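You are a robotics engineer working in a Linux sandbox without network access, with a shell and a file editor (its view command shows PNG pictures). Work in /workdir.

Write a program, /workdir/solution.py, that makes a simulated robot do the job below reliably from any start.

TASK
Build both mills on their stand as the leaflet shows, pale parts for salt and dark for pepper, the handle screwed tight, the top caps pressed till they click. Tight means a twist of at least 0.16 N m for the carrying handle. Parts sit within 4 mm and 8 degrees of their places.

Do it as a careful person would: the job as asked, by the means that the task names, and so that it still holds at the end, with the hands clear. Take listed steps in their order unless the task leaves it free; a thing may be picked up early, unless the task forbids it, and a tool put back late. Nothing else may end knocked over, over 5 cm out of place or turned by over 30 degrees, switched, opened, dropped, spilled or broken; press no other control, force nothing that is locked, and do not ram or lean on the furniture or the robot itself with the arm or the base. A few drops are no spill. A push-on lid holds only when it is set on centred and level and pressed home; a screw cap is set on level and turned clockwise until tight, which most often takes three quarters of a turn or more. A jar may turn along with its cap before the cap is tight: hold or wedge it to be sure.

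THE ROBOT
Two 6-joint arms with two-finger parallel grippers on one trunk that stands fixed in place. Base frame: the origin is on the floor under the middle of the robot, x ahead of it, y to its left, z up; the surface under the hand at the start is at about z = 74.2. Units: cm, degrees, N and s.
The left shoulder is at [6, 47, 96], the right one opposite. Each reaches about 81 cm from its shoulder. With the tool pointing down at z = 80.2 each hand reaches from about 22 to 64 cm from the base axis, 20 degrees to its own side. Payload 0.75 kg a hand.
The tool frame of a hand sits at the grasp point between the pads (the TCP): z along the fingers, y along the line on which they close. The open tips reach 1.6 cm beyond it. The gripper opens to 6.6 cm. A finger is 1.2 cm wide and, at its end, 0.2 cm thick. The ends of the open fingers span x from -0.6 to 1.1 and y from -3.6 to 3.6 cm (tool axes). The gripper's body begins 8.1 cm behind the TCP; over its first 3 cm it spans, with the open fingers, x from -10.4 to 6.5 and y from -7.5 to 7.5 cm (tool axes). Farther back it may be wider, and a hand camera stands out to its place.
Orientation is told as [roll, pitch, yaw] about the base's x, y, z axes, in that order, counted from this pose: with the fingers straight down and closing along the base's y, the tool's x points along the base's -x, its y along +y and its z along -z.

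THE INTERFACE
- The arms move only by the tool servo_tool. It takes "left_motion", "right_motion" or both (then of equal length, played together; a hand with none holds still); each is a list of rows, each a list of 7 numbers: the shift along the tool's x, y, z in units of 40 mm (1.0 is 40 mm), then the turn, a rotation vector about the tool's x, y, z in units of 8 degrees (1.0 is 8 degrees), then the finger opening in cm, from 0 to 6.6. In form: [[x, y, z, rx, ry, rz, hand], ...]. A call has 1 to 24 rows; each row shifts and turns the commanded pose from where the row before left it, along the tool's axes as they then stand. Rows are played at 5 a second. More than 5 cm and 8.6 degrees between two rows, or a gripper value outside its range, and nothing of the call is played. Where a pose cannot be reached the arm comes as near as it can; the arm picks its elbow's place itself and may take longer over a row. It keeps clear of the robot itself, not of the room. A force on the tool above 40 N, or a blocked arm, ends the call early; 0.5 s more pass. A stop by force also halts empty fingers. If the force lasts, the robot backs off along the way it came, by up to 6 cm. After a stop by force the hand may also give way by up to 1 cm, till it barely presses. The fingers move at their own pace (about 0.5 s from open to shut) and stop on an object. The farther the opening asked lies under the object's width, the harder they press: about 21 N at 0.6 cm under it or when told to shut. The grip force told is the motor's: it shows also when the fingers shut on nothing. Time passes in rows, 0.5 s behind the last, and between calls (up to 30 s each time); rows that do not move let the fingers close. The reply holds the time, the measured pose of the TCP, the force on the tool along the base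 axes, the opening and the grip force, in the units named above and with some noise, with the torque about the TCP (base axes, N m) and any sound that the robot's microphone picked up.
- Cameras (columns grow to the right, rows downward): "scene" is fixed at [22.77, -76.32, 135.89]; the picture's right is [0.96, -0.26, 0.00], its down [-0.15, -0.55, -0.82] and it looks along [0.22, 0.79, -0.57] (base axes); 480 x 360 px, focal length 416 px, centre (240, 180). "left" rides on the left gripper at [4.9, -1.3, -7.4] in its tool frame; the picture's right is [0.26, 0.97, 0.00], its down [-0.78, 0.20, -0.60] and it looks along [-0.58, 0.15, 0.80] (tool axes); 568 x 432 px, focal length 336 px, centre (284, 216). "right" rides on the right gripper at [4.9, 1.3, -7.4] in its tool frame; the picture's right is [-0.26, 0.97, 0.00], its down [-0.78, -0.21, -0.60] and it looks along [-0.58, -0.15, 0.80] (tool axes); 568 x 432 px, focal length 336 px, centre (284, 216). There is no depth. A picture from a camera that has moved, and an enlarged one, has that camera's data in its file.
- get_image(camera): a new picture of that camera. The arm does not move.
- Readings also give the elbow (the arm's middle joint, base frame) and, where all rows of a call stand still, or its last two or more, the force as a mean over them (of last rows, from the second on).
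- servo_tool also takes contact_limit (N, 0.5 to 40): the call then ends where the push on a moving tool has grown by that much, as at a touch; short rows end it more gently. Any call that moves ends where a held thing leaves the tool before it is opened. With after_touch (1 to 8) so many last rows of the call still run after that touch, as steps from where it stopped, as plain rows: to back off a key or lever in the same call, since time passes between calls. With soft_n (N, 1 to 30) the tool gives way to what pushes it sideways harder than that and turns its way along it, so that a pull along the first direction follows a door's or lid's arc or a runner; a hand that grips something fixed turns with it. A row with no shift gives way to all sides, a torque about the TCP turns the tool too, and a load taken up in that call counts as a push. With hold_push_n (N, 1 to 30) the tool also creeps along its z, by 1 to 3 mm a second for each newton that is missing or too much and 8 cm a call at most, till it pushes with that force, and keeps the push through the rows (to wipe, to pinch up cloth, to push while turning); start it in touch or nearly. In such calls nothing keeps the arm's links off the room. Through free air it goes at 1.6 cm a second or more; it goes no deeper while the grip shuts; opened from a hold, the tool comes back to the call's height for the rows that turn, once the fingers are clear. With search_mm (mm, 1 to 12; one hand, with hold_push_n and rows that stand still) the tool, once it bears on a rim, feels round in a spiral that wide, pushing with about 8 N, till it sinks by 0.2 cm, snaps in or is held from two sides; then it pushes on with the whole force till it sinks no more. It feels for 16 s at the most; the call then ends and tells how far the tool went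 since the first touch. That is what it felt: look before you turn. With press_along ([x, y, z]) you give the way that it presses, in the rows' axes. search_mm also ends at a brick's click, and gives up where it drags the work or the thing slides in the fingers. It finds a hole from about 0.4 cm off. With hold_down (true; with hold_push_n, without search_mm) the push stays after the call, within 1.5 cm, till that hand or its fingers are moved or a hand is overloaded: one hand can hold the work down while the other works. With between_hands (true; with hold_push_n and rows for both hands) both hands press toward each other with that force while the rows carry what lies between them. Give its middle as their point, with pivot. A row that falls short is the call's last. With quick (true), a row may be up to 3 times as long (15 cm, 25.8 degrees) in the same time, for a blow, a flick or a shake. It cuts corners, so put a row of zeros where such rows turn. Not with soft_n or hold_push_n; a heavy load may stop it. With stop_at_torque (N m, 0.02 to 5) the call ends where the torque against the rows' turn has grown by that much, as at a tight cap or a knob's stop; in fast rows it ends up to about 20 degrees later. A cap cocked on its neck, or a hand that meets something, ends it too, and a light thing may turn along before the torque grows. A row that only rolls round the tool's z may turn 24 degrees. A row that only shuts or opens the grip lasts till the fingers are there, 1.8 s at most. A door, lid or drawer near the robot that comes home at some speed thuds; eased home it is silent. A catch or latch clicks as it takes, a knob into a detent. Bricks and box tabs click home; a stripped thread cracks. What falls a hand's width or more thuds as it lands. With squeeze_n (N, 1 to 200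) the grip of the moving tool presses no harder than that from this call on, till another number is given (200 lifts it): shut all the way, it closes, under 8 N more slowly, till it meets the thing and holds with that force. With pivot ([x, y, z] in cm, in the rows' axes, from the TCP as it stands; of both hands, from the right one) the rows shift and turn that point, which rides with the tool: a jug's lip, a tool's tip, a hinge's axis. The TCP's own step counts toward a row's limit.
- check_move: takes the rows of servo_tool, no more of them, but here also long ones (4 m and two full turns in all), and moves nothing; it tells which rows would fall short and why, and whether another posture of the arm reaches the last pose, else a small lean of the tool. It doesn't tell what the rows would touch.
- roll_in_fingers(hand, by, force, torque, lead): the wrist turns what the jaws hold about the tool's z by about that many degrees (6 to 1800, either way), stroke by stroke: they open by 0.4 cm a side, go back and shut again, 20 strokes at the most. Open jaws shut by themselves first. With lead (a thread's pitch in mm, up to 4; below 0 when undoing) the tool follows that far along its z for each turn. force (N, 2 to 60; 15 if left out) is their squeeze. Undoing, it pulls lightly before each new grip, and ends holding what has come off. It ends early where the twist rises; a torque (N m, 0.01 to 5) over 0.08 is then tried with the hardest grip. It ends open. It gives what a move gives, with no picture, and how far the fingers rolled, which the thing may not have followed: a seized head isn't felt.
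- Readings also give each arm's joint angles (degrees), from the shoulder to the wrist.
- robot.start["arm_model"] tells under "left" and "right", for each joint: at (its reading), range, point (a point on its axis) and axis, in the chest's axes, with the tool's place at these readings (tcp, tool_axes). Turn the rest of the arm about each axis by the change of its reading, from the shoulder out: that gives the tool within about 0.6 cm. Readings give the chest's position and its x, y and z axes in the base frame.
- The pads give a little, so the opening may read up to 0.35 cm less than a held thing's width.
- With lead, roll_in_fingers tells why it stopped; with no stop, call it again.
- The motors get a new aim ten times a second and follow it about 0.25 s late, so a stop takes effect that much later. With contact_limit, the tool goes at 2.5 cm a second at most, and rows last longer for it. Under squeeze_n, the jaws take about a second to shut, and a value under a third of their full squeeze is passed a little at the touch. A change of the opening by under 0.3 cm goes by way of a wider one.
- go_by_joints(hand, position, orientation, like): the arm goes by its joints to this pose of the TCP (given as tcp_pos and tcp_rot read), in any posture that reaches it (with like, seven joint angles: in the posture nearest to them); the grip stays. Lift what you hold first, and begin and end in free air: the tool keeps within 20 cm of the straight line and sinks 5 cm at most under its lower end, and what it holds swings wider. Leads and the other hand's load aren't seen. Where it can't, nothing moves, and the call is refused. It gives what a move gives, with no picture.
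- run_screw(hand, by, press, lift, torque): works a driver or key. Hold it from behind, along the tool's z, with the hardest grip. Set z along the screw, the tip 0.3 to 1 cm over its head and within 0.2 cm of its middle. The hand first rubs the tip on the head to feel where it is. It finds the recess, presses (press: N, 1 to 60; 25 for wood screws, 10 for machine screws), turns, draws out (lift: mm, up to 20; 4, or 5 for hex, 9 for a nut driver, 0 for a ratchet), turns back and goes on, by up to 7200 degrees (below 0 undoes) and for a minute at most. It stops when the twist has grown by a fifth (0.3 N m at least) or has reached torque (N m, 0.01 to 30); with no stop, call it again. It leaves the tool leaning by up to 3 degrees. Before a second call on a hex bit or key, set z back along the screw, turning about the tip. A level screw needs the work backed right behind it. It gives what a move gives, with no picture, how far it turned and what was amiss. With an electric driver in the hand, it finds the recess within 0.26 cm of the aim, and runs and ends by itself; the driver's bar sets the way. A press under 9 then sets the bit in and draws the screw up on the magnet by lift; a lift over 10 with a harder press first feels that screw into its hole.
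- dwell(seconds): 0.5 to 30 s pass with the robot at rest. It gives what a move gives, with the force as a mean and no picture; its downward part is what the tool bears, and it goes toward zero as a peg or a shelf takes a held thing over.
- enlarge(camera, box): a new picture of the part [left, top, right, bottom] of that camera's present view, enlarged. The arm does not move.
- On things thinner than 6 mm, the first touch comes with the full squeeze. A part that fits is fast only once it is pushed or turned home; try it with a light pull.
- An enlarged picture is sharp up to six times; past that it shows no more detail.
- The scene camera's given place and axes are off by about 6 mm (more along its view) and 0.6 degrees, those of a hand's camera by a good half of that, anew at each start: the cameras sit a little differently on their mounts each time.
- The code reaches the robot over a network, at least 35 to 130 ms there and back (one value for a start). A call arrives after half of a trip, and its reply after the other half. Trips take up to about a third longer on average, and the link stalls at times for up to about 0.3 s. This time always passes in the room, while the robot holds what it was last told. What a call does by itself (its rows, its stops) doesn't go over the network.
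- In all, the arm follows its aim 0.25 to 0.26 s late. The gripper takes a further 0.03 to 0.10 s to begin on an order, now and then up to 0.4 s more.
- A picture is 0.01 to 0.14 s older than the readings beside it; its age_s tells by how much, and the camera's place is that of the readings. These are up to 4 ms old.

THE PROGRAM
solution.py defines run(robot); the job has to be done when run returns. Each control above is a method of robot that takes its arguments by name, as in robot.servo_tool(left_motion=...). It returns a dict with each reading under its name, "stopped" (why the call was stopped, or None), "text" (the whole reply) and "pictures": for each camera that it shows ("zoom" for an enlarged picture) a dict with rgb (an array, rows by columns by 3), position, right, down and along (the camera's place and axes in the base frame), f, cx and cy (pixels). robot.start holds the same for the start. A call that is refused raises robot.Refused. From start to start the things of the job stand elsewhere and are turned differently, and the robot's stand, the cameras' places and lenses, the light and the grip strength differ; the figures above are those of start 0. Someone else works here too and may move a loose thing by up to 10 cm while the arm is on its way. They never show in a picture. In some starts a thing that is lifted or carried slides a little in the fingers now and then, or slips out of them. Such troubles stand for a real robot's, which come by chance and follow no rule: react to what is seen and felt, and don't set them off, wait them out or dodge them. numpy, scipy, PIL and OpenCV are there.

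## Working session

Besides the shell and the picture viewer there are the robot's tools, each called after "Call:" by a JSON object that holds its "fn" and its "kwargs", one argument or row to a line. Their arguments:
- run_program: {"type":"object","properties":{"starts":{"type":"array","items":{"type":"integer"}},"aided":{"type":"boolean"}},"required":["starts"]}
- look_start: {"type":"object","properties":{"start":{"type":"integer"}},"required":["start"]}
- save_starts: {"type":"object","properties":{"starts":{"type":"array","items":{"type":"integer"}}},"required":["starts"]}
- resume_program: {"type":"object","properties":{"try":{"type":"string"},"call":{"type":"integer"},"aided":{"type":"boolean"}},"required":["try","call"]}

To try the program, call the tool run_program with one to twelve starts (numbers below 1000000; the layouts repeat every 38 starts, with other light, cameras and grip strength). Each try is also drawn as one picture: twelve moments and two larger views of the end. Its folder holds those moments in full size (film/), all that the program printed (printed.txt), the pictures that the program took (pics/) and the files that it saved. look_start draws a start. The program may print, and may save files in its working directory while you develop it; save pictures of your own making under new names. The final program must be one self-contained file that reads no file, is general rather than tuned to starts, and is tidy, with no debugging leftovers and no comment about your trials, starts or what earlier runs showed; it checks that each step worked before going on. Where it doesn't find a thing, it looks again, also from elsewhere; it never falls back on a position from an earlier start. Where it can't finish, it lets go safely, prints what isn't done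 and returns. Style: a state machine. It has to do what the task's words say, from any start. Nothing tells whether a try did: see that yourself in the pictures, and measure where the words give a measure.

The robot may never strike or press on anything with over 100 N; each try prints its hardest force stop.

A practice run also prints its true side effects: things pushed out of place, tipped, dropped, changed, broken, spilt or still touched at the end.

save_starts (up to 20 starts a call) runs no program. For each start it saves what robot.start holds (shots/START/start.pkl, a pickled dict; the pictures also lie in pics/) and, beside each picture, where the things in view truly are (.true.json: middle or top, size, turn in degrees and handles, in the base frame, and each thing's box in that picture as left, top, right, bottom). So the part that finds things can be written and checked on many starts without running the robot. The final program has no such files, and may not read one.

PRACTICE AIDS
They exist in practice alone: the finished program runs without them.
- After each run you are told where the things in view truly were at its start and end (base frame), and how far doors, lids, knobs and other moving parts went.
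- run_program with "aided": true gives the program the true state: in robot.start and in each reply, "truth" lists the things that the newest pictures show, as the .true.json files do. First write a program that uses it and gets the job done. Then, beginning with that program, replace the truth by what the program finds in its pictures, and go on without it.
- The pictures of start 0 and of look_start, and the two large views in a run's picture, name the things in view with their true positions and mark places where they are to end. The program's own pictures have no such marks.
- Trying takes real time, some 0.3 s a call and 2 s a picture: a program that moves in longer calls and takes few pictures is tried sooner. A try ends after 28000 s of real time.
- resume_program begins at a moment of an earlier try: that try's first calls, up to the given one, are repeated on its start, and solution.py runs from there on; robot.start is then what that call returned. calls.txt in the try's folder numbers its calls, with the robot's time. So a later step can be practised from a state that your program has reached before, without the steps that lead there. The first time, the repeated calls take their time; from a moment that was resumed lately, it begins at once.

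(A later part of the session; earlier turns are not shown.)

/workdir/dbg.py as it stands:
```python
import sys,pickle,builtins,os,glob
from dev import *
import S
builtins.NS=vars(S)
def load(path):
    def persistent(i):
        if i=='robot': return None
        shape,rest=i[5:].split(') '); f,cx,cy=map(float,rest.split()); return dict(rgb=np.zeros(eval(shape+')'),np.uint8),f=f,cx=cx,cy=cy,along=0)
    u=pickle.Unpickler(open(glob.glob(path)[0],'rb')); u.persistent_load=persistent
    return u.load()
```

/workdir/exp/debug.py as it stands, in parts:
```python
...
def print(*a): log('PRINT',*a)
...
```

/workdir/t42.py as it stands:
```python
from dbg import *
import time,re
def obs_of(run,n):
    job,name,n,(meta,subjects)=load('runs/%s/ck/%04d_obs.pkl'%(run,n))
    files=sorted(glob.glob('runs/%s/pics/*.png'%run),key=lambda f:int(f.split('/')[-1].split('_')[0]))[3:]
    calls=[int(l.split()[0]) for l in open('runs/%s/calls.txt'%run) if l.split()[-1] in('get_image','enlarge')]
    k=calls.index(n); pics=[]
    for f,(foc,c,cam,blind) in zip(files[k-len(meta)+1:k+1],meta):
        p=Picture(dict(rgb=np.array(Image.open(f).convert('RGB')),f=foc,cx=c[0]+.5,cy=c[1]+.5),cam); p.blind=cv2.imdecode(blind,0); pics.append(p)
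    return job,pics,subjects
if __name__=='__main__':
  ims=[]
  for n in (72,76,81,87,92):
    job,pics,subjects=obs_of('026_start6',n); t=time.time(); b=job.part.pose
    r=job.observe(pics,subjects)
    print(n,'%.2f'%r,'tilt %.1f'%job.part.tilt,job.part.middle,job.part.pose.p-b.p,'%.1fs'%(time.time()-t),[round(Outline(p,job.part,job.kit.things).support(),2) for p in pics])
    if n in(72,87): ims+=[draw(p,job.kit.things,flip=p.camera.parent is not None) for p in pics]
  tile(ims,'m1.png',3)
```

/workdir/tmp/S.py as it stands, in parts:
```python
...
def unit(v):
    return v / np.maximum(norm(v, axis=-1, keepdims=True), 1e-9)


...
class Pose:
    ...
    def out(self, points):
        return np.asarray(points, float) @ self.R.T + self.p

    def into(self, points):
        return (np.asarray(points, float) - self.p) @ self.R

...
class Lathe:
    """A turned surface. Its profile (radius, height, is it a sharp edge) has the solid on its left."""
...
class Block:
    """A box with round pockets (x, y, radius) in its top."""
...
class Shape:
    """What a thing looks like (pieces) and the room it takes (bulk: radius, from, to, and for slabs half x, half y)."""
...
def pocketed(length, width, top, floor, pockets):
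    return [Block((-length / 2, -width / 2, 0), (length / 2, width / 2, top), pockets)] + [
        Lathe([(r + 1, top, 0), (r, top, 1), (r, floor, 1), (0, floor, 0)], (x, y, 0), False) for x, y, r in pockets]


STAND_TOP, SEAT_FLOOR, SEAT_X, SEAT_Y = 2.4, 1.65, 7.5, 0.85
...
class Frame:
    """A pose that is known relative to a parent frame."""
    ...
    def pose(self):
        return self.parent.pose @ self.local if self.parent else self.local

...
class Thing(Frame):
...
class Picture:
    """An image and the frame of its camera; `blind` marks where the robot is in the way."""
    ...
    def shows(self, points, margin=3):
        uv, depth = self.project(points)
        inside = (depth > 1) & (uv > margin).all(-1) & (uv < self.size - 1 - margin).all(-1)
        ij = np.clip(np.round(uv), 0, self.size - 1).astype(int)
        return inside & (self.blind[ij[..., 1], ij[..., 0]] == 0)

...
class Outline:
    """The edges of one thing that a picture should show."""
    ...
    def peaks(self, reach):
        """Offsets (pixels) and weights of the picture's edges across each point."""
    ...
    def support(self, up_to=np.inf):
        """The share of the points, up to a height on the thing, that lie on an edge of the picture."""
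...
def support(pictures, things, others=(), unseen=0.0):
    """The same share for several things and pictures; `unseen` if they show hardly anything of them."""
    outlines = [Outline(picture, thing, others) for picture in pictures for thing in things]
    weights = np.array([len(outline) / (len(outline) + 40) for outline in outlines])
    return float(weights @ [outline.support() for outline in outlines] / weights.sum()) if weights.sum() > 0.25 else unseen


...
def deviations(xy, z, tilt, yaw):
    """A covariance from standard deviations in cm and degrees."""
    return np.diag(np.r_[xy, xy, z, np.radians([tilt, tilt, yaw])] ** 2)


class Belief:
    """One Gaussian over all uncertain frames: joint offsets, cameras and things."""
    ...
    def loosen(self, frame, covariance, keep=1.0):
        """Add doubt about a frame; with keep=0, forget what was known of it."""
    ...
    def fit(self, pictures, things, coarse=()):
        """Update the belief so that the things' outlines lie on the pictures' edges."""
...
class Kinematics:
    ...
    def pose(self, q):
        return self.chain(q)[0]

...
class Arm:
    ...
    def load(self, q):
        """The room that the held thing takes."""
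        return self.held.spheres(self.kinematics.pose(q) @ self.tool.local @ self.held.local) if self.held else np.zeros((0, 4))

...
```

```bash
cd /workdir; sed -n '1055,1078p;1130,1215p' runs/033_start22/out.txt | cut -c1-230
```

```text
1129 carry ('head', 'salt') t=1411 real=2173 cpu=160
      play 1130 l 15 err [-0.23 -0.02  0.01] [-0.18 -0.28  0.4   0.1   0.05 -0.19] F [-12.7, 9.0, -3.1] M [-0.23, -0.22, -0.01] w 5.21 32.6
1130 align ('head', 'salt') t=1415 real=2177 cpu=160
      play 1131 l 2 err [ 0.17 -0.1   0.24] [-0.06  0.08 -0.52  0.22  0.11 -0.06] F [-1.4, 1.4, 3.1] M [0.17, 0.25, 0.01] w 5.21 32.9
      play 1132 r 17 err [-0.12 -0.29 -0.62] [-0.08  0.09  0.66 -0.11  0.1  -0.05] F [-7.6, -9.4, -0.8] M [-0.22, 0.13, 0.1] w 6.55 0.1
   see 1135 x1 0.76 lrs head:0.74(107)/0.79(106)/0.75(58) spindle:0.84(22)/0.88(35)/0.63(15) moved [ 0.03 -0.14  0.05] tilt 1.6 true [52.1, 17.2, 93.2] tilt 3 err [-0.12  0.35  0.15]
      play 1137 l 2 err [ 0.08 -0.03  0.26] [-0.02 -0.06 -0.39  0.12  0.3   0.09] F [2.2, -1.0, 5.4] M [0.11, 0.3, 0.02] w 5.21 32.4
      play 1138 l 2 err [ 0.05  0.08 -0.02] [-0.02 -0.01  0.07  0.43 -0.1  -0.33] F [2.7, -1.5, 4.2] M [0.16, 0.31, -0.01] w 5.21 33.0
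      play 1139 l 2 err [ 0.01  0.03 -0.07] [ 0.01  0.06  0.03  0.09 -0.03 -0.03] F [3.4, -1.2, 3.2] M [0.24, 0.19, -0.02] w 5.21 33.1
   settle 1136 +3 [ 0.21 -0.28  1.29] -> [ 0.01  0.03 -0.07] [0.13 0.05 0.07] True
1139 thread ('head', 'salt') t=1425 real=2192 cpu=161
      play 1140 l 4 err [ 0.04 -0.04  0.18] [-0.03  0.   -0.37  0.05  0.38 -0.09] F [2.6, -1.7, 4.3] M [0.23, 0.24, -0.02] w 5.21 33.1
   see 1143 x1 0.77 lrs head:0.76(107)/0.80(101)/0.72(36) moved [ 0.01 -0.01  0.04] tilt 0.4 true [51.9, 17.4, 90.5] tilt 2 err [-0.07  0.32  0.16]
1143 lower ('head', 'salt') t=1426 real=2198 cpu=162
      play 1144 l 6 err [-0.05  0.06 -0.04] [-0.01 -0.05  0.13  0.1   0.04  0.04] F [2.3, -1.9, 5.6] M [0.13, 0.3, 0.03] w 5.21 33.1
      play 1145 l 4 err [ 0.22 -0.03  0.5 ] [ 0.05 -0.41 -0.12  0.22 -0.24  0.16] F [3.8, -2.4, 11.3] M [0.46, 0.34, 0.12] w 5.22 32.9
1145 release ('head', 'salt') t=1431 real=2207 cpu=162
      play 1148 l 5 err [ 0.16 -0.04 -0.36] [ 0.02  0.53 -0.16  0.17 -0.34 -0.13] F [13.3, -8.5, -2.6] M [-0.07, -0.3, -0.05] w 6.59 0.0
1148 inspect ('head', 'salt') t=1435 real=2213 cpu=162
   see 1151 x1 0.67 lrs head:0.73(107)/0.61(91)/0.69(74) moved [-0.25 -0.03 -0.05] tilt 1.4 true [51.9, 17.4, 87.2] tilt 0 err [-0.14  0.36  0.22]
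1151 choose ('head', 'pepper') t=1435 real=2216 cpu=163
   plan right head [52.84 -9.2  74.3 ] lean 35 heading -1  []
1151 approach ('head', 'pepper') t=1435 real=2216 cpu=164
      play 1152 l 15 err [-0.17  0.09  0.16] [-0.44 -1.04  0.46  0.42 -0.37 -0.62] F [7.4, -5.3, 4.0] M [-0.16, -0.3, 0.02] w 6.59 0.1
1216 carry ('head', 'pepper') t=1556 real=2353 cpu=195
      play 1217 r 18 err [ 0.24 -0.32  0.27] [-0.13 -0.22 -0.12 -0.81  0.39  0.51] F [-15.8, -18.3, -3.6] M [-0.26, 0.15, -0.03] w 5.19 32.7
1217 align ('head', 'pepper') t=1561 real=2359 cpu=195
      play 1218 r 3 err [-0.02  0.08  0.22] [ 0.05 -0.15 -0.02  0.03 -0.13 -0.06] F [-11.6, -12.8, -1.5] M [-0.24, 0.13, -0.04] w 5.19 32.7
      play 1219 l 13 err [-0.27  0.14 -0.32] [-0.02 -0.03  0.31  0.93  0.34 -0.87] F [-8.9, 6.0, 1.3] M [0.01, 0.21, -0.28] w 6.59 0.0
   see 1222 x1 0.78 rls head:0.69(115)/0.84(91)/0.82(39) spindle:0.80(15)/0.86(33)/0.73(32) moved [-0.09 -0.14  0.01] tilt 2.6 true [52.1, 2.8, 93.1] tilt 3 err [0.05 0.37 0.21]
      play 1224 r 2 err [-0.1   0.06  0.22] [ 0.02 -0.31  0.26  0.34 -0.12 -0.33] F [2.2, 4.0, 5.1] M [-0.24, 0.09, 0.01] w 5.19 32.9
      play 1225 r 2 err [-0.04 -0.06 -0.31] [-0.08  0.08  0.32  0.31 -0.12 -0.07] F [-13.1, -14.2, -2.5] M [0.05, -0.16, 0.02] w 5.19 32.4
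      play 1226 r 2 err [ 0.01 -0.03 -0.11] [-0.09  0.11 -0.05  0.27  0.08 -0.03] F [-17.2, -20.2, -4.4] M [0.26, -0.12, 0.03] w 5.19 32.6
      play 1227 r 2 err [ 0.1  -0.05  0.02] [ 0.07  0.13 -0.3  -0.66  0.17  0.19] F [-17.8, -20.3, -4.5] M [0.23, -0.12, 0.06] w 5.19 33.0
      play 1228 r 2 err [0.   0.04 0.06] [ 0.06 -0.13  0.22 -0.14 -0.3   0.07] F [4.8, 5.1, 4.4] M [-0.22, 0.15, 0.0] w 5.19 33.6
   settle 1223 +5 [-0.12  0.01  1.28] -> [-0.01  0.02  0.04] [ 0.97 -1.08 -0.22] False
1228 thread ('head', 'pepper') t=1572 real=2375 cpu=196
      play 1229 r 5 err [-0.21  0.02  0.15] [ 0.08 -0.41  0.48  0.26  0.07 -0.02] F [-13.2, -14.3, -1.9] M [0.06, -0.07, -0.02] w 5.19 33.2
   see 1231 x1 0.73 rl head:0.65(115)/0.81(89) moved [ 0.05 -0.03  0.  ] tilt 0.3 true [52.1, 2.9, 90.4] tilt 2 err [0.06 0.31 0.17]
1231 lower ('head', 'pepper') t=1574 real=2381 cpu=197
      play 1232 r 6 err [-0.03  0.03 -0.49] [-0.05  0.5  -0.13  0.39 -0.06 -0.36] F [3.7, 4.9, 4.0] M [-0.18, 0.26, 0.02] w 5.19 33.2
      play 1233 r 3 err [0.14 0.13 0.44] [-0.07  0.02 -0.71  0.23  0.21 -0.27] F [10.6, 12.5, 8.8] M [-0.34, 0.25, -0.09] w 5.2 33.0
1233 release ('head', 'pepper') t=1578 real=2391 cpu=197
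      play 1236 r 5 err [-0.01 -0.03 -0.55] [-0.1   0.42  0.14  0.41 -0.17 -0.25] F [15.8, 19.5, -0.3] M [-0.23, 0.23, -0.03] w 6.6 0.0
1236 inspect ('head', 'pepper') t=1581 real=2397 cpu=197
   see 1238 x1 0.72 rl head:0.69(114)/0.75(101) moved [-0.16 -0.08 -0.02] tilt 0.6 true [52.3, 3.0, 87.2] tilt 0 err [0.01 0.28 0.2 ]
1238 choose ('cap', 'salt') t=1581 real=2400 cpu=198
   plan left cap [49.88 38.21 74.09] lean 15 heading -1  []
1238 approach ('cap', 'salt') t=1581 real=2400 cpu=198
      play 1239 r 19 err [-0.02 -0.28  0.34] [-0.41 -1.17  0.23 -0.14 -0.18  0.11] F [5.9, 6.1, 4.0] M [0.1, -0.26, -0.01] w 6.6 0.1
      play 1240 l 20 err [ 0.07 -0.16 -0.17] [ 0.08  0.38 -0.28 -1.06 -0.03  0.76] F [2.5, -0.6, 4.9] M [0.04, 0.28, 0.06] w 3.9 0.0
   see 1241 x1 0.81 l cap:0.81(57) moved [-0.09 -0.   -0.  ] tilt 0.1 
      play 1242 l 5 err [-0.21 -0.06 -0.15] [-0.15 -0.    0.38  0.15 -0.23 -0.48] F [-9.1, 2.0, 3.9] M [0.04, 0.29, 0.09] w 3.9 0.1
   see 1243 x1 0.81 l cap:0.81(75) moved [-0.05 -0.01  0.01] tilt 0.1 
1243 grasp ('cap', 'salt') t=1593 real=2410 cpu=199
      play 1245 l 3 err [-0.05  0.01  0.05] [ 0.01 -0.11  0.03 -0.09  0.2  -0.2 ] F [-9.4, 2.3, 5.0] M [0.02, 0.36, 0.1] w 3.9 0.1
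   settle 1245 +0 [-0.06  0.01  0.06] -> [-0.06  0.01  0.06] [-0.06  0.13  0.28] True
      play 1247 l 5 err [-0.01  0.08 -0.33] [ 0.11  0.52 -0.18 -0.1   0.01  0.18] F [-2.0, 0.4, -8.3] M [-0.02, -0.29, -0.11] w 1.56 33.4
1247 carry ('cap', 'salt') t=1599 real=2416 cpu=199
      play 1248 l 16 err [-0.08  0.14  0.12] [-0.11 -0.5   0.64  0.56 -0.34 -0.29] F [-13.1, 8.2, -3.4] M [-0.12, -0.25, 0.01] w 1.56 32.8
1248 align ('cap', 'salt') t=1603 real=2422 cpu=199
      play 1249 l 3 err [ 0.08 -0.04  0.1 ] [-0.09 -0.04 -0.08  0.31 -0.16 -0.1 ] F [-9.8, 6.6, -0.2] M [0.23, 0.23, -0.04] w 1.56 32.4
      play 1250 r 20 err [-0.3   0.02 -0.31] [ 0.24  0.2  -0.24 -0.74  0.97  1.04] F [-10.0, -13.3, 0.1] M [-0.26, 0.18, 0.08] w 6.6 0.1
   see 1253 x1 0.89 lrs cap:0.88(60)/0.90(49)/0.96(19) spindle:0.90(15)/0.84(14)/0.92(15) moved [ 0.18 -0.14  0.03] tilt 0.9 
      play 1255 l 2 err [-0.06 -0.21  0.15] [-0.1  -0.17  0.06 -0.37 -0.23  0.45] F [2.7, -3.2, 3.7] M [0.23, 0.21, -0.01] w 1.56 33.3
      play 1256 l 2 err [ 0.04  0.01 -0.02] [-0.    0.08 -0.1   0.09  0.05 -0.1 ] F [2.2, -2.0, 5.6] M [0.09, 0.3, -0.05] w 1.56 33.2
   settle 1254 +2 [ 0.32 -0.26  1.21] -> [ 0.04  0.01 -0.01] [0.22 0.23 0.03] True
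1256 thread ('cap', 'salt') t=1613 real=2436 cpu=200
   !! 1257 servo_tool None snap
      play 1257 l 4 err [0.03 0.02 0.25] [ 0.05 -0.13 -0.28 -0.02  0.38  0.13] F [3.7, -2.4, 6.4] M [0.24, 0.25, 0.02] w 1.56 33.5
   see 1260 x1 0.77 lrs cap:0.73(59)/0.83(50)/0.76(14) moved [ 0.01  0.02 -0.03] tilt 0.6 
1260 lower ('cap', 'salt') t=1614 real=2444 cpu=201
1260 press ('cap', 'salt') t=1614 real=2444 cpu=201
1261 release ('cap', 'salt') t=1616 real=2451 cpu=201
      play 1264 l 5 err [-0.11  0.02 -0.52] [ 0.03  0.33  0.37 -0.23 -0.18  0.11] F [0.4, 0.4, -6.5] M [-0.22, -0.24, 0.05] w 3.88 0.1
1264 inspect ('cap', 'salt') t=1620 real=2460 cpu=201
   see 1267 x1 0.76 lrs cap:0.76(69)/0.70(66)/0.84(51) moved [-0.05 -0.03  0.04] tilt 0.3 
1267 choose ('cap', 'pepper') t=1620 real=2463 cpu=202
   plan right cap [33.19  5.7  74.23] lean 35 heading 83  []
1267 approach ('cap', 'pepper') t=1620 real=2463 cpu=202
      play 1269 l 26 err [-0.16  0.04 -0.22] [-0.56 -0.58  0.82  0.46 -0.65 -0.08] F [5.7, -2.2, 5.2] M [0.11, 0.31, -0.09] w 6.6 0.0
      play 1270 r 9 err [ 0.21  0.16 -0.66] [-0.    1.12 -0.64  0.13 -0.48 -0.3 ] F [9.4, 11.1, -6.0] M [-0.17, 0.15, 0.17] w 3.88 0.0
   see 1271 x1 0.89 r cap:0.89(56) moved [ 0.04 -0.06 -0.01] tilt 0.1 
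      play 1272 r 5 err [ 0.02 -0.17  0.24] [-0.11 -0.5   0.45 -0.05  0.04 -0.35] F [-5.1, -11.5, 5.5] M [-0.11, 0.27, 0.08] w 3.88 0.1
   see 1273 x1 0.86 r cap:0.86(71) moved [0.01 0.06 0.  ] tilt 0.0 
1273 grasp ('cap', 'pepper') t=1633 real=2474 cpu=203
      play 1275 r 4 err [-0.01 -0.17  0.05] [-0.12 -0.3   0.59  0.94 -0.24 -0.99] F [-5.2, -11.2, 4.5] M [-0.1, 0.25, 0.07] w 3.88 0.1
      play 1276 r 2 err [ 0.06  0.18 -0.03] [ 0.1   0.29 -0.61 -0.93  0.15  0.72] F [-6.3, -12.0, 4.3] M [-0.08, 0.17, 0.07] w 3.88 0.1
      play 1277 r 2 err [-0.05 -0.02 -0.11] [-0.02  0.16 -0.17 -0.14  0.35  0.13] F [0.4, 3.7, -4.2] M [0.08, -0.25, -0.04] w 3.88 0.0
   settle 1275 +2 [-0.01 -0.15  0.05] -> [-0.06 -0.01 -0.12] [-0.27  0.27  0.19] True
      play 1279 r 5 err [-0.02 -0.04 -0.26] [ 0.03  0.26  0.01  0.   -0.15 -0.26] F [6.2, 11.2, -7.8] M [0.17, -0.16, -0.17] w 1.6 32.9
1279 carry ('cap', 'pepper') t=1640 real=2483 cpu=203
      play 1280 r 16 err [-0.2  -0.05  0.25] [-0.   -0.27 -0.11  0.41  0.73  0.1 ] F [-10.0, -11.2, -0.2] M [-0.08, 0.17, 0.01] w 1.6 32.8
1280 align ('cap', 'pepper') t=1644 real=2488 cpu=203
      play 1281 r 3 err [-0.04 -0.02 -0.07] [-0.04  0.07 -0.07  0.18  0.2   0.04] F [-16.4, -18.4, -2.7] M [-0.06, 0.17, -0.01] w 1.6 32.8
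      play 1282 l 13 err [-0.14  0.2  -0.39] [ 0.06  0.1   0.28  1.24  0.26 -1.02] F [-7.1, 6.5, 2.3] M [0.09, 0.17, -0.18] w 6.6 0.1
   see 1285 x1 0.76 rls cap:0.69(55)/0.87(36)/0.48(3) spindle:0.84(16)/0.94(14)/0.79(13) moved [-0.1  -0.11 -0.02] tilt 0.8 
      play 1287 r 2 err [ 0.24 -0.07  0.37] [-0.16 -0.36  0.23 -0.07 -0.56  0.05] F [4.1, 3.4, 4.4] M [-0.17, 0.24, 0.03] w 1.6 33.5
      play 1288 r 2 err [-0.07 -0.01 -0.48] [ 0.1   0.03  0.81 -0.25 -0.7   0.14] F [-11.7, -12.7, -0.3] M [0.23, -0.07, 0.03] w 1.6 33.0
      play 1289 r 2 err [-0.16  0.06 -0.36] [ 0.1   0.32 -0.12  0.15  0.29  0.07] F [15.2, 17.0, -0.9] M [-0.14, 0.16, -0.02] w 1.6 32.7
      play 1290 r 2 err [ 0.02  0.02 -0.07] [-0.04  0.2  -0.27  0.14  0.15 -0.11] F [-1.3, -0.9, -5.8] M [0.07, 0.06, -0.02] w 1.6 33.1
   settle 1286 +4 [ 0.05 -0.17  1.09] -> [ 0.03  0.03 -0.08] [-0.31  0.4   0.04] True
1290 thread ('cap', 'pepper') t=1655 real=2504 cpu=204
      play 1291 r 4 err [0.15 0.   0.36] [-0.05 -0.01 -0.56 -0.2   0.3  -0.04] F [18.7, 19.2, -0.3] M [-0.15, 0.25, 0.01] w 1.6 33.2
   see 1293 x1 0.74 rl cap:0.76(54)/0.73(32) moved [-0.02  0.02  0.06] tilt 1.6 
1293 lower ('cap', 'pepper') t=1657 real=2512 cpu=205
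1293 press ('cap', 'pepper') t=1657 real=2512 cpu=205
      play 1294 r 2 err [0.09 0.12 0.72] [ 0.07 -0.55  0.03 -0.25 -0.38  0.02] F [-16.2, -18.9, -0.4] M [0.24, -0.1, 0.07] w 1.6 33.3
   !! 1295 servo_tool None snap
      play 1295 r 3 err [0.24 0.3  1.01] [ 0.03 -0.51 -0.34 -0.03 -0.79  0.21] F [3.4, 3.8, 11.0] M [-0.13, 0.13, 0.01] w 1.6 32.8
```

```bash
cd /workdir; cat src/c_vision.py; cat dev.py
```

```text
# --------------------------------------------------------------------------------------
# Fitting shapes and cameras to the edges in pictures
# --------------------------------------------------------------------------------------

class Frame:
    """A pose that is known relative to a parent frame."""

    def __init__(self, local=Pose(), parent=None):
        self.local, self.parent = local, parent

    @property
    def pose(self):
        return self.parent.pose @ self.local if self.parent else self.local

    def lineage(self):
        return [self] + (self.parent.lineage() if self.parent else [])

    def twists(self):
        """How each of the six numbers of `local` moves space: shift at the origin, and spin."""
        axes = (self.parent.pose.R if self.parent else np.eye(3)).T
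        return np.block([[axes, 0 * axes], [np.cross(self.pose.p, axes), axes]]).T


class Thing(Frame):
    def __init__(self, kind, local, parent=None, shade=0.0):
        super().__init__(local, parent)
        self.kind, self.shape, self.shade = kind, SHAPES[kind], shade

    @property
    def middle(self):
        return self.pose.out(UP * self.shape.height / 2)

    @property
    def top(self):
        return self.pose.out(UP * self.shape.height)

    @property
    def tilt(self):
        return np.degrees(np.arccos(np.clip(self.pose.axis[2], -1, 1)))

    def distance(self, points):
        return self.shape.distance(self.pose.into(points))

    def spheres(self, pose=None):
        spheres = self.shape.spheres()
        return np.c_[(pose or self.pose).out(spheres[:, :3]), spheres[:, 3]]


class Picture:
    """An image and the frame of its camera; `blind` marks where the robot is in the way."""

    def __init__(self, data, camera, readings=None):
        self.readings = readings
        self.rgb, self.f = np.asarray(data["rgb"], np.uint8), float(data["f"])
        self.centre = np.array([data["cx"], data["cy"]]) - 0.5
        self.camera, self.pose = camera, camera.pose
        self.size = np.array(self.rgb.shape[1::-1])
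        self.blind = np.zeros(self.rgb.shape[:2], np.uint8)
        self.tone = cv2.GaussianBlur(np.log(self.rgb.astype(np.float32) + 30), (0, 0), 0.8)
        self.ridges = {}

    def cover(self, corners, margin):
        """Mark the image of a convex body as blind."""
        q = self.pose.into(corners + margin * np.sign(corners - corners.mean(0)))
        near, far = q[q[:, 2] <= 0.5], q[q[:, 2] > 0.5]
        if len(far):
            share = (far[:, None, 2:] - 0.5) / (far[:, None, 2:] - near[:, 2:])
            q = np.vstack([far, (far[:, None] + share * (near - far[:, None])).reshape(-1, 3)])
            uv = np.clip(self.centre + self.f * q[:, :2] / q[:, 2:], -30000, 30000)
            cv2.fillConvexPoly(self.blind, cv2.convexHull(np.round(uv).astype(np.int32)), 1)

    def project(self, points):
        q = self.pose.into(points)
        return self.centre + self.f * q[..., :2] / np.maximum(q[..., 2:], 0.1), q[..., 2]

    def ray(self, pixels):
        q = (np.asarray(pixels, float) - self.centre) / self.f
        return unit(np.concatenate([q, np.ones(q.shape[:-1] + (1,))], -1) @ self.pose.R.T)

    def shows(self, points, margin=3):
        uv, depth = self.project(points)
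        inside = (depth > 1) & (uv > margin).all(-1) & (uv < self.size - 1 - margin).all(-1)
        ij = np.clip(np.round(uv), 0, self.size - 1).astype(int)
        return inside & (self.blind[ij[..., 1], ij[..., 0]] == 0)

    def sample(self, image, uv):
        uv = np.asarray(uv, np.float32)
        return cv2.remap(image, uv[..., 0], uv[..., 1], cv2.INTER_LINEAR, borderMode=cv2.BORDER_REPLICATE)

    def ridge_maps(self, blur):
        """For eight directions, how much more edge (per cent) there is at each pixel than round about."""
        if blur not in self.ridges:
            gx, gy = (cv2.Sobel(self.tone, cv2.CV_32F, *order, scale=1 / 8) for order in ((1, 0), (0, 1)))
            xx, xy, yy = (gx * gx).mean(2), (gx * gy).mean(2), (gy * gy).mean(2)
            strength, angle = np.sqrt(xx + yy), 0.5 * np.arctan2(2 * xy, xx - yy)
            grid = np.dstack(np.meshgrid(np.arange(self.size[0]), np.arange(self.size[1])))
            across = np.dstack([np.cos(angle), np.sin(angle)])
            crest = np.maximum(self.sample(strength, grid + across), self.sample(strength, grid - across)) <= strength
            strength = crest * (self.blind == 0) * strength ** 2 / (strength ** 2 + EDGE ** 2)
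            maps = []
            for k in range(8):
                lines = (strength * np.cos(angle - k * np.pi / 8) ** 16).astype(np.float32)
                near = np.minimum(cv2.GaussianBlur(lines, (0, 0), blur) * 2.5 * blur, 1)
                maps.append(near - cv2.blur(near, (int(6 * blur) * 2 + 1,) * 2))
            self.ridges[blur] = np.round(100 * np.array(maps)).astype(np.int8)
        return self.ridges[blur]


EDGE = 0.016


class Outline:
    """The edges of one thing that a picture should show."""

    def __init__(self, picture, thing, others=(), spacing=5.0, whole=False):
        self.picture, self.thing = picture, thing
        eye, pose = picture.pose.p, thing.pose
        step = max(spacing * norm(thing.middle - eye) / picture.f, 0.06)
        local, tangents = thing.shape.edges(pose.into(eye), step)
        points = pose.out(local)
        seen = picture.shows(points) | whole
        for other in [thing] + [other for other in others if other is not thing]:
            if seen.any() and in_line(eye, thing, other):
                place = other.pose
                seen[seen] = ~other.shape.hides(place.into(points[seen]), place.into(eye))
        self.points, tangents = points[seen], unit(tangents[seen]) @ pose.R.T
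        self.uv, self.depth = picture.project(self.points)
        self.slack = np.hypot(0.6, 0.015 * picture.f / self.depth)
        self.along = unit(picture.project(self.points + 0.01 * tangents)[0] - self.uv)
        self.across = self.along[:, ::-1] * [1, -1]

    def __len__(self):
        return len(self.points)

    def peaks(self, reach):
        """Offsets (pixels) and weights of the picture's edges across each point."""
        t = np.arange(-reach - 2, reach + 3)
        line = self.uv[:, None] + t[None, :, None] * self.across[:, None]
        tone = sum(self.picture.sample(self.picture.tone, line + k * self.along[:, None]) for k in (-1.5, 0, 1.5)) / 3
        slope = np.sqrt(((tone[:, 2:] - tone[:, :-2]) ** 2).mean(2)) / 2
        left, mid, right = slope[:, :-2], slope[:, 1:-1], slope[:, 2:]
        weight = np.where((mid > left) & (mid >= right), mid ** 2 / (mid ** 2 + EDGE ** 2), 0)
        weight *= self.picture.sample(self.picture.blind, line[:, 2:-2]) == 0
        offset = t[2:-2] + np.clip(0.5 * (right - left) / np.maximum(2 * mid - left - right, 1e-9), -0.5, 0.5)
        return offset, weight * (0.5 + 0.5 * mid / (mid.max(1, keepdims=True) + 1e-9))

    def pull(self):
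        """How far each point goes across its edge (pixels) per cm that it moves."""
        pose = self.picture.pose
        q = pose.into(self.points)
        slope = np.c_[self.across, -(self.across * q[:, :2]).sum(1) / q[:, 2]] * self.picture.f / q[:, 2:]
        return slope @ pose.R.T

    def support(self, up_to=np.inf):
        """The share of the points, up to a height on the thing, that lie on an edge of the picture."""
        chosen = self.thing.pose.into(self.points)[:, 2] < up_to
        if not chosen.any():
            return 0.0
        offset, weight = self.peaks(4)
        hits = (weight * np.exp(-0.5 * (offset / (1.6 * self.slack[:, None])) ** 2)).max(1)
        return float(hits[chosen].mean()) / self.thing.shape.clarity


def support(pictures, things, others=(), unseen=0.0):
    """The same share for several things and pictures; `unseen` if they show hardly anything of them."""
    outlines = [Outline(picture, thing, others) for picture in pictures for thing in things]
    weights = np.array([len(outline) / (len(outline) + 40) for outline in outlines])
    return float(weights @ [outline.support() for outline in outlines] / weights.sum()) if weights.sum() > 0.25 else unseen


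def weakest_support(pictures, thing, others):
    """The share in the picture that speaks most against a thing; a few points say little."""
    outlines = [Outline(picture, thing, others) for picture in pictures]
    return min((len(outline) * outline.support() + 25 * 0.65) / (len(outline) + 25) for outline in outlines)


def in_line(eye, thing, other):
    a, b = thing.middle - eye, other.middle - eye
    size_a, size_b = (np.hypot(t.shape.radius, t.shape.height / 2) for t in (thing, other))
    if norm(a) < size_a or norm(b) < size_b:
        return True
    return unit(a) @ unit(b) > np.cos(np.arcsin(size_a / norm(a)) + np.arcsin(size_b / norm(b)))


def direction_bins(across):
    return np.round(np.arctan2(across[:, 1], across[:, 0]) * 8 / np.pi).astype(int) % 8


def shift_scores(picture, uv, across, reach, blur, weights=None):
    """The edge evidence for the points when all are shifted alike, by up to `reach` pixels."""
    maps = picture.ridge_maps(blur)
    weights = np.ones(len(uv)) if weights is None else weights
    scores = np.zeros((2 * reach + 1, 2 * reach + 1), np.float32)
    width, height = picture.size
    for (u, v), k, w in zip(np.round(uv).astype(int).tolist(), direction_bins(across), weights):
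        u0, u1, v0, v1 = max(u - reach, 0), min(u + reach + 1, width), max(v - reach, 0), min(v + reach + 1, height)
        if u0 < u1 and v0 < v1:
            scores[v0 - v + reach:v1 - v + reach, u0 - u + reach:u1 - u + reach] += w * maps[k, v0:v1, u0:u1]
    return scores / max(100 * weights.sum(), 1e-9)


def deviations(xy, z, tilt, yaw):
    """A covariance from standard deviations in cm and degrees."""
    return np.diag(np.r_[xy, xy, z, np.radians([tilt, tilt, yaw])] ** 2)


class Belief:
    """One Gaussian over all uncertain frames: joint offsets, cameras and things."""

    def __init__(self):
        self.span, self.P = {}, np.zeros((0, 0))

    def loosen(self, frame, covariance, keep=1.0):
        """Add doubt about a frame; with keep=0, forget what was known of it."""
        if frame not in self.span:
            self.span[frame] = slice(len(self.P), len(self.P) + 6)
            self.P = np.pad(self.P, (0, 6))
        span = self.span[frame]
        self.P[span] *= keep
        self.P[:, span] *= keep
        self.P[span, span] += covariance

    def forget(self, frame):
        gone = self.span.pop(frame)
        self.P = np.delete(np.delete(self.P, gone, 0), gone, 1)
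        self.span = {other: slice(6 * k, 6 * k + 6) for k, other in enumerate(self.span)}

    def saved(self):
        return {frame: frame.local for frame in self.span}, self.P.copy()

    def restore(self, saved):
        for frame, local in saved[0].items():
            frame.local = local
        self.P[:len(saved[1]), :len(saved[1])] = saved[1]

    def links(self, frame, other):
        """The state's columns that move `frame` relative to `other`, and their twists."""
        mine, theirs = frame.lineage(), other.lineage() if other else []
        moving = [(f, 1) for f in mine if f not in theirs] + [(f, -1) for f in theirs if f not in mine]
        moving = [(f, sign) for f, sign in moving if f in self.span]
        columns = np.array([i for f, _ in moving for i in range(self.span[f].start, self.span[f].stop)], int)
        return columns, np.hstack([np.zeros((6, 0))] + [sign * f.twists() for f, sign in moving])

    def spread(self, frame, other, point):
        """The covariance of a point of `frame`, as seen from `other`."""
        columns, twists = self.links(frame, other)
        moves = twists[:3] + np.cross(twists[3:].T, point).T
        return moves @ self.P[np.ix_(columns, columns)] @ moves.T

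    def blur(self, outline, frame, other):
        """By how many pixels an outline may be off through the doubt between two frames."""
        spread = self.spread(frame, other, outline.points.mean(0))
        axes = outline.picture.pose.R[:, :2]
        return np.sqrt(np.linalg.eigvalsh(axes.T @ spread @ axes)[-1] + 1e-9) * outline.picture.f / outline.depth.mean()

    def fit(self, pictures, things, coarse=()):
        """Update the belief so that the things' outlines lie on the pictures' edges."""
        start, gone = self.saved()[0], np.zeros(len(self.P))
        for stage in (self.seek_together, self.seek_singly, *coarse, 3.0, 1.7, 1.0):
            views = []
            for picture in pictures:
                picture.pose = picture.camera.pose
                outlines = (Outline(picture, thing, things) for thing in things)
                views.append([outline for outline in outlines if len(outline) > 5])
            outlines = sum(views, [])
            if not outlines:
                return
            if callable(stage):
                shifts = [shift for view in views if view for shift in stage(view)]
                if not any(shift.any() for shift in shifts):
                    continue
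                edges, widths = [(shift[:, None], np.ones((len(shift), 1))) for shift in shifts], [100.0]
            else:
                edges = [o.peaks(int(min(3 * stage * o.slack.max() + 2, 60))) for o in outlines]
                widths = stage * np.geomspace(1.2, 0.7, 5)
            gone, normal = self.solve(outlines, edges, widths, gone)
            for frame, span in self.span.items():
                frame.local = start[frame].moved(gone[span])
        self.P -= self.P @ np.linalg.solve(np.eye(len(gone)) + normal @ self.P, normal @ self.P)
        self.P = (self.P + self.P.T) / 2
        for picture in pictures:
            picture.pose = picture.camera.pose

    def solve(self, outlines, edges, widths, gone):
        """The most likely state, each outline point being drawn softly to the edges near it."""
        rows = []
        for outline in outlines:
            columns, twists = self.links(outline.thing, outline.picture.camera)
            pull = outline.pull()
            rows.append((columns, np.c_[pull, np.cross(outline.points, pull)] @ twists))
        total = gone
        for width in widths:
            normal, right = np.zeros_like(self.P), np.zeros(len(gone))
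            for outline, (offset, weight), (columns, jacobian) in zip(outlines, edges, rows):
                miss = offset - (jacobian @ (total - gone)[columns])[:, None]
                near = weight * np.exp(-0.5 * (miss / (width * 1.5 * outline.slack[:, None])) ** 2)
                found = near.sum(1)
                aim = (near * offset).sum(1) / (found + 1e-12) + jacobian @ gone[columns]
                w = found / (found + 0.25) / (outline.slack ** 2 * np.clip(width, 1, 3) * (1 + len(found) / 25))
                normal[np.ix_(columns, columns)] += jacobian.T @ (jacobian * w[:, None])
                right[columns] += jacobian.T @ (w * aim)
            total = self.P @ np.linalg.solve(np.eye(len(gone)) + normal @ self.P, right)
        return total, normal

    def seek_together(self, outlines):
        """Offsets across the outlines from shifting and rolling those of the standing things alike."""
        picture = outlines[0].picture
        loose = [o for o in outlines if o.thing.parent not in picture.camera.lineage()] or outlines
        blur = np.median([self.blur(o, o.thing, picture.camera) for o in loose])
        if blur < 2.5:
            return [np.zeros(len(o)) for o in outlines]
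        uv, across = np.vstack([o.uv for o in loose]), np.vstack([o.across for o in loose])
        weights = np.concatenate([np.full(len(o), (len(o) + 25) ** -0.5) for o in loose])
        middle, every = uv.mean(0), len(uv) // 500 + 1
        step = 2.5 / norm(uv - middle, axis=1).mean()
        count = int(min(1.5 * blur / picture.f, 0.12) / step)
        tries = []
        for roll in np.arange(-count, count + 1) * step:
            spin = turn(UP * roll)[:2, :2]
            rolled = middle + (uv - middle) @ spin
            tries.append((*best_shift(picture, rolled[::every], across[::every], blur, weights[::every]), spin))
        _, shift, spin = max(tries, key=lambda t: t[0])
        return [((middle + (o.uv - middle) @ spin + shift - o.uv) * o.across).sum(1) * (o in loose) for o in outlines]

    def seek_singly(self, outlines):
        """Offsets across the outlines from shifting each doubtful thing by itself."""
        offsets = []
        for o in outlines:
            blur = min(self.blur(o, o.thing, other) for other in (o.thing.parent, o.picture.camera))
            offsets.append(o.across @ (best_shift(o.picture, o.uv, o.across, blur)[1] if blur > 2.5 else np.zeros(2)))
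        return offsets


def best_shift(picture, uv, across, blur, weights=None):
    """The score and the size of the shift that puts points on edges, if `blur` pixels are to be expected."""
    reach = int(min(3 * blur + 2, 110))
    steps = np.arange(-reach, reach + 1)
    scores = shift_scores(picture, uv, across, reach, 2.0, weights) - 0.008 * (steps[:, None] ** 2 + steps ** 2) / blur ** 2
    v, u = np.unravel_index(scores.argmax(), scores.shape)
    return scores[v, u], steps[[u, v]].astype(float)
import pickle, numpy as np, cv2, json
from scipy.spatial.transform import Rotation as Rot
from PIL import Image
def camR(p): return np.array([p['right'],p['down'],p['along']]).T
def proj(p,X,R=None,C=None):
    R=camR(p) if R is None else R; C=p['position'] if C is None else C
    Q=(np.asarray(X,float)-C)@R
    return np.stack([p['cx']+p['f']*Q[...,0]/Q[...,2],p['cy']+p['f']*Q[...,1]/Q[...,2]],-1),Q[...,2]
def circ(c,r,z,n=48):
    a=np.linspace(0,2*np.pi,n,endpoint=False); return np.stack([c[0]+r*np.cos(a),c[1]+r*np.sin(a),z+0*a],1)
def tile(ims,out,cols):
    h=max(i.shape[0] for i in ims); w=max(i.shape[1] for i in ims); rows=(len(ims)+cols-1)//cols
    M=np.zeros((h*rows,w*cols,3),np.uint8)
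    for k,i in enumerate(ims):
        if i.ndim==2: i=np.dstack([i]*3)
        M[(k//cols)*h:(k//cols)*h+i.shape[0],(k%cols)*w:(k%cols)*w+i.shape[1]]=i
    Image.fromarray(M).save(out)
def loadpic(path):
    p=json.load(open(path.replace('.png','.json')))
    p={k:(np.array(v) if isinstance(v,list) else v) for k,v in p.items()}
    p['rgb']=np.array(Image.open(path).convert('RGB')); return p
import build
open('/workdir/tmp/S.py','w').write(build.source())
import sys; sys.path.insert(0,'/workdir/tmp')
import S
from S import *
np.set_printoptions(precision=2,suppress=True,linewidth=160)
def truth_things(T):
    out=[]
    for t in T:
        k=t['name'].split()[-1]; c=t['centre']; h=SHAPES[k].height
        z=c[2]-h/2
        if abs(z-TABLE)<0.11 and t['foot_top_z'][0]>74.05: z=TABLE
        th=Thing(k,Pose([c[0],c[1],z],turn_z(t['yaw']))); th.name=t['name']; th.tilt=t['tilt']; out.append(th)
    return out
class FakeRobot:
    def __init__(s,start): s.start=start
def start_of(n): return pickle.load(open(f'/workdir/shots/{n}/start.pkl','rb'))
def prior(kind): return deviations(0.1,0.03,2 if kind=='head' else 0.15,0.4 if kind in('stand','rack') else 0.01)
def cam_pose(p):
    u,_,v=np.linalg.svd(camR(p)); return Pose(p['position'],u@v)
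def draw(pic,things,scale=1,others=(),flip=False,col=(255,0,0),spacing=5.0):
    im=cv2.resize(pic.rgb,None,fx=scale,fy=scale,interpolation=cv2.INTER_CUBIC)
    b=cv2.resize(pic.blind,None,fx=scale,fy=scale,interpolation=cv2.INTER_NEAREST)>0
    im[b,2]=np.minimum(im[b,2].astype(int)+50,255)
    for t in things:
        o=Outline(pic,t,list(things)+list(others),spacing)
        for u in o.uv: cv2.circle(im,tuple(int(v) for v in np.round(((u+0.5)*scale-0.5)*8)),6,col,-1,cv2.LINE_AA,3)
    return np.ascontiguousarray(im[::-1,::-1]) if flip else im
def finger_mask(rgb):
    m=(rgb.max(2)<48).astype(np.uint8); m=cv2.morphologyEx(m,cv2.MORPH_OPEN,np.ones((9,9),np.uint8))
    n,l=cv2.connectedComponents(m); keep=[k for k in set(l[-1])|set(l[:,0])|set(l[:,-1]) if k]
    return cv2.dilate(np.isin(l,keep).astype(np.uint8),np.ones((9,9),np.uint8))
R0=np.diag([-1.,1,-1])
def tcp_of(r,s): return Pose(r[s+'_tcp_pos'],Rot.from_euler('xyz',r[s+'_tcp_rot'],degrees=True).as_matrix()@R0)
import glob
def layout(n):
    T={}
    for f in glob.glob(f'/workdir/shots/{n%38}/pics/*.true.json'):
        j=json.load(open(f)); j=j if isinstance(j,list) else j.get('things',j)
        for t in j: T[t['name'],tuple(t['centre'])]=t
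    return [t for t in T.values()]
```

```bash
cd /workdir; cat > t70.py <<'EOF'
from t42 import *
def stand(X,Y,r):
    return Shape(pocketed(22.4, 9.5, STAND_TOP, SEAT_FLOOR, [(x, Y, r) for x in (-X, X)])
                   + [Lathe([(0.4, STAND_TOP, 0), (0.4, 3.8, 0), (0.28, 4.0, 1), (0, 4.0, 0)], at=(0, Y, 0))],
                   [(0.3, 0, STAND_TOP, 10.9, 4.45), (1.25, STAND_TOP, 4.0)])
res=[]
for run in sorted(glob.glob('runs/033_*')):
    f=sorted(glob.glob(run+'/ck/*_surveypics.pkl'))[0]
    rig,kit,a,pp=load(f)
    pics=[]
    for png,foc,c,cam,rd,blind in pp:
        if cam.parent is None: continue
        p=Picture(dict(rgb=cv2.imdecode(png,1),f=foc,cx=c[0]+.5,cy=c[1]+.5),cam,rd); p.blind=cv2.imdecode(blind,0); pics.append(p)
    # fit each picture's camera freely to the stand's box only, then measure pockets
    box=Thing('stand',kit.stand.pose); box.shape=Shape([Block((-11.2,-4.75,0),(11.2,4.75,STAND_TOP))],[(0.3, 0, STAND_TOP, 10.9, 4.45)])
    rows=[];rhs=[]
    for p in pics:
        if p.shows(box.pose.out([[x,y,2.4] for x in(-11.2,11.2) for y in(-4.75,4.75)])).sum()<4: continue
        p.camera=Frame(p.camera.pose); b=Belief(); b.loosen(p.camera,deviations(0.3,0.3,0.5,0.5)); b.fit([p],[box])
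        if Outline(p,box).support()<0.55: continue
        for k,x in enumerate((-7.4,7.4)):
            t=Thing('stand',box.pose); t.shape=Shape([Lathe([(3.7,STAND_TOP,0),(2.73,STAND_TOP,1),(2.73,STAND_TOP-.01,0)],(x,0.8,0),False)],[(3,0,3)])
            o=Outline(p,t)
            if len(o)<20: continue
            off,w=o.peaks(3); j=w.argmax(1); off=off[np.arange(len(j)),j]; w=w.max(1)
            pull=o.pull()@box.pose.R; rad=unit(box.pose.into(o.points)[:,:2]-[x,0.8])
            A=np.zeros((len(o),5)); A[:,2*k:2*k+2]=pull[:,:2]; A[:,4]=(pull[:,:2]*rad).sum(1)
            rows.append(A*w[:,None]); rhs.append(off*w)
    if rows:
        s=np.linalg.lstsq(np.vstack(rows),np.concatenate(rhs),rcond=None)[0]; res.append(s+[-7.4,.8,7.4,.8,2.73]); print(run,len(rows),res[-1])
print(np.median(res,0))
EOF
python3 t70.py
```

```text
nan
numpy/_core/fromnumeric.py:3860: RuntimeWarning: Mean of empty slice.
  return _methods._mean(a, axis=axis, dtype=dtype,
numpy/_core/_methods.py:144: RuntimeWarning: invalid value encountered in scalar divide
  ret = ret.dtype.type(ret / rcount)
```

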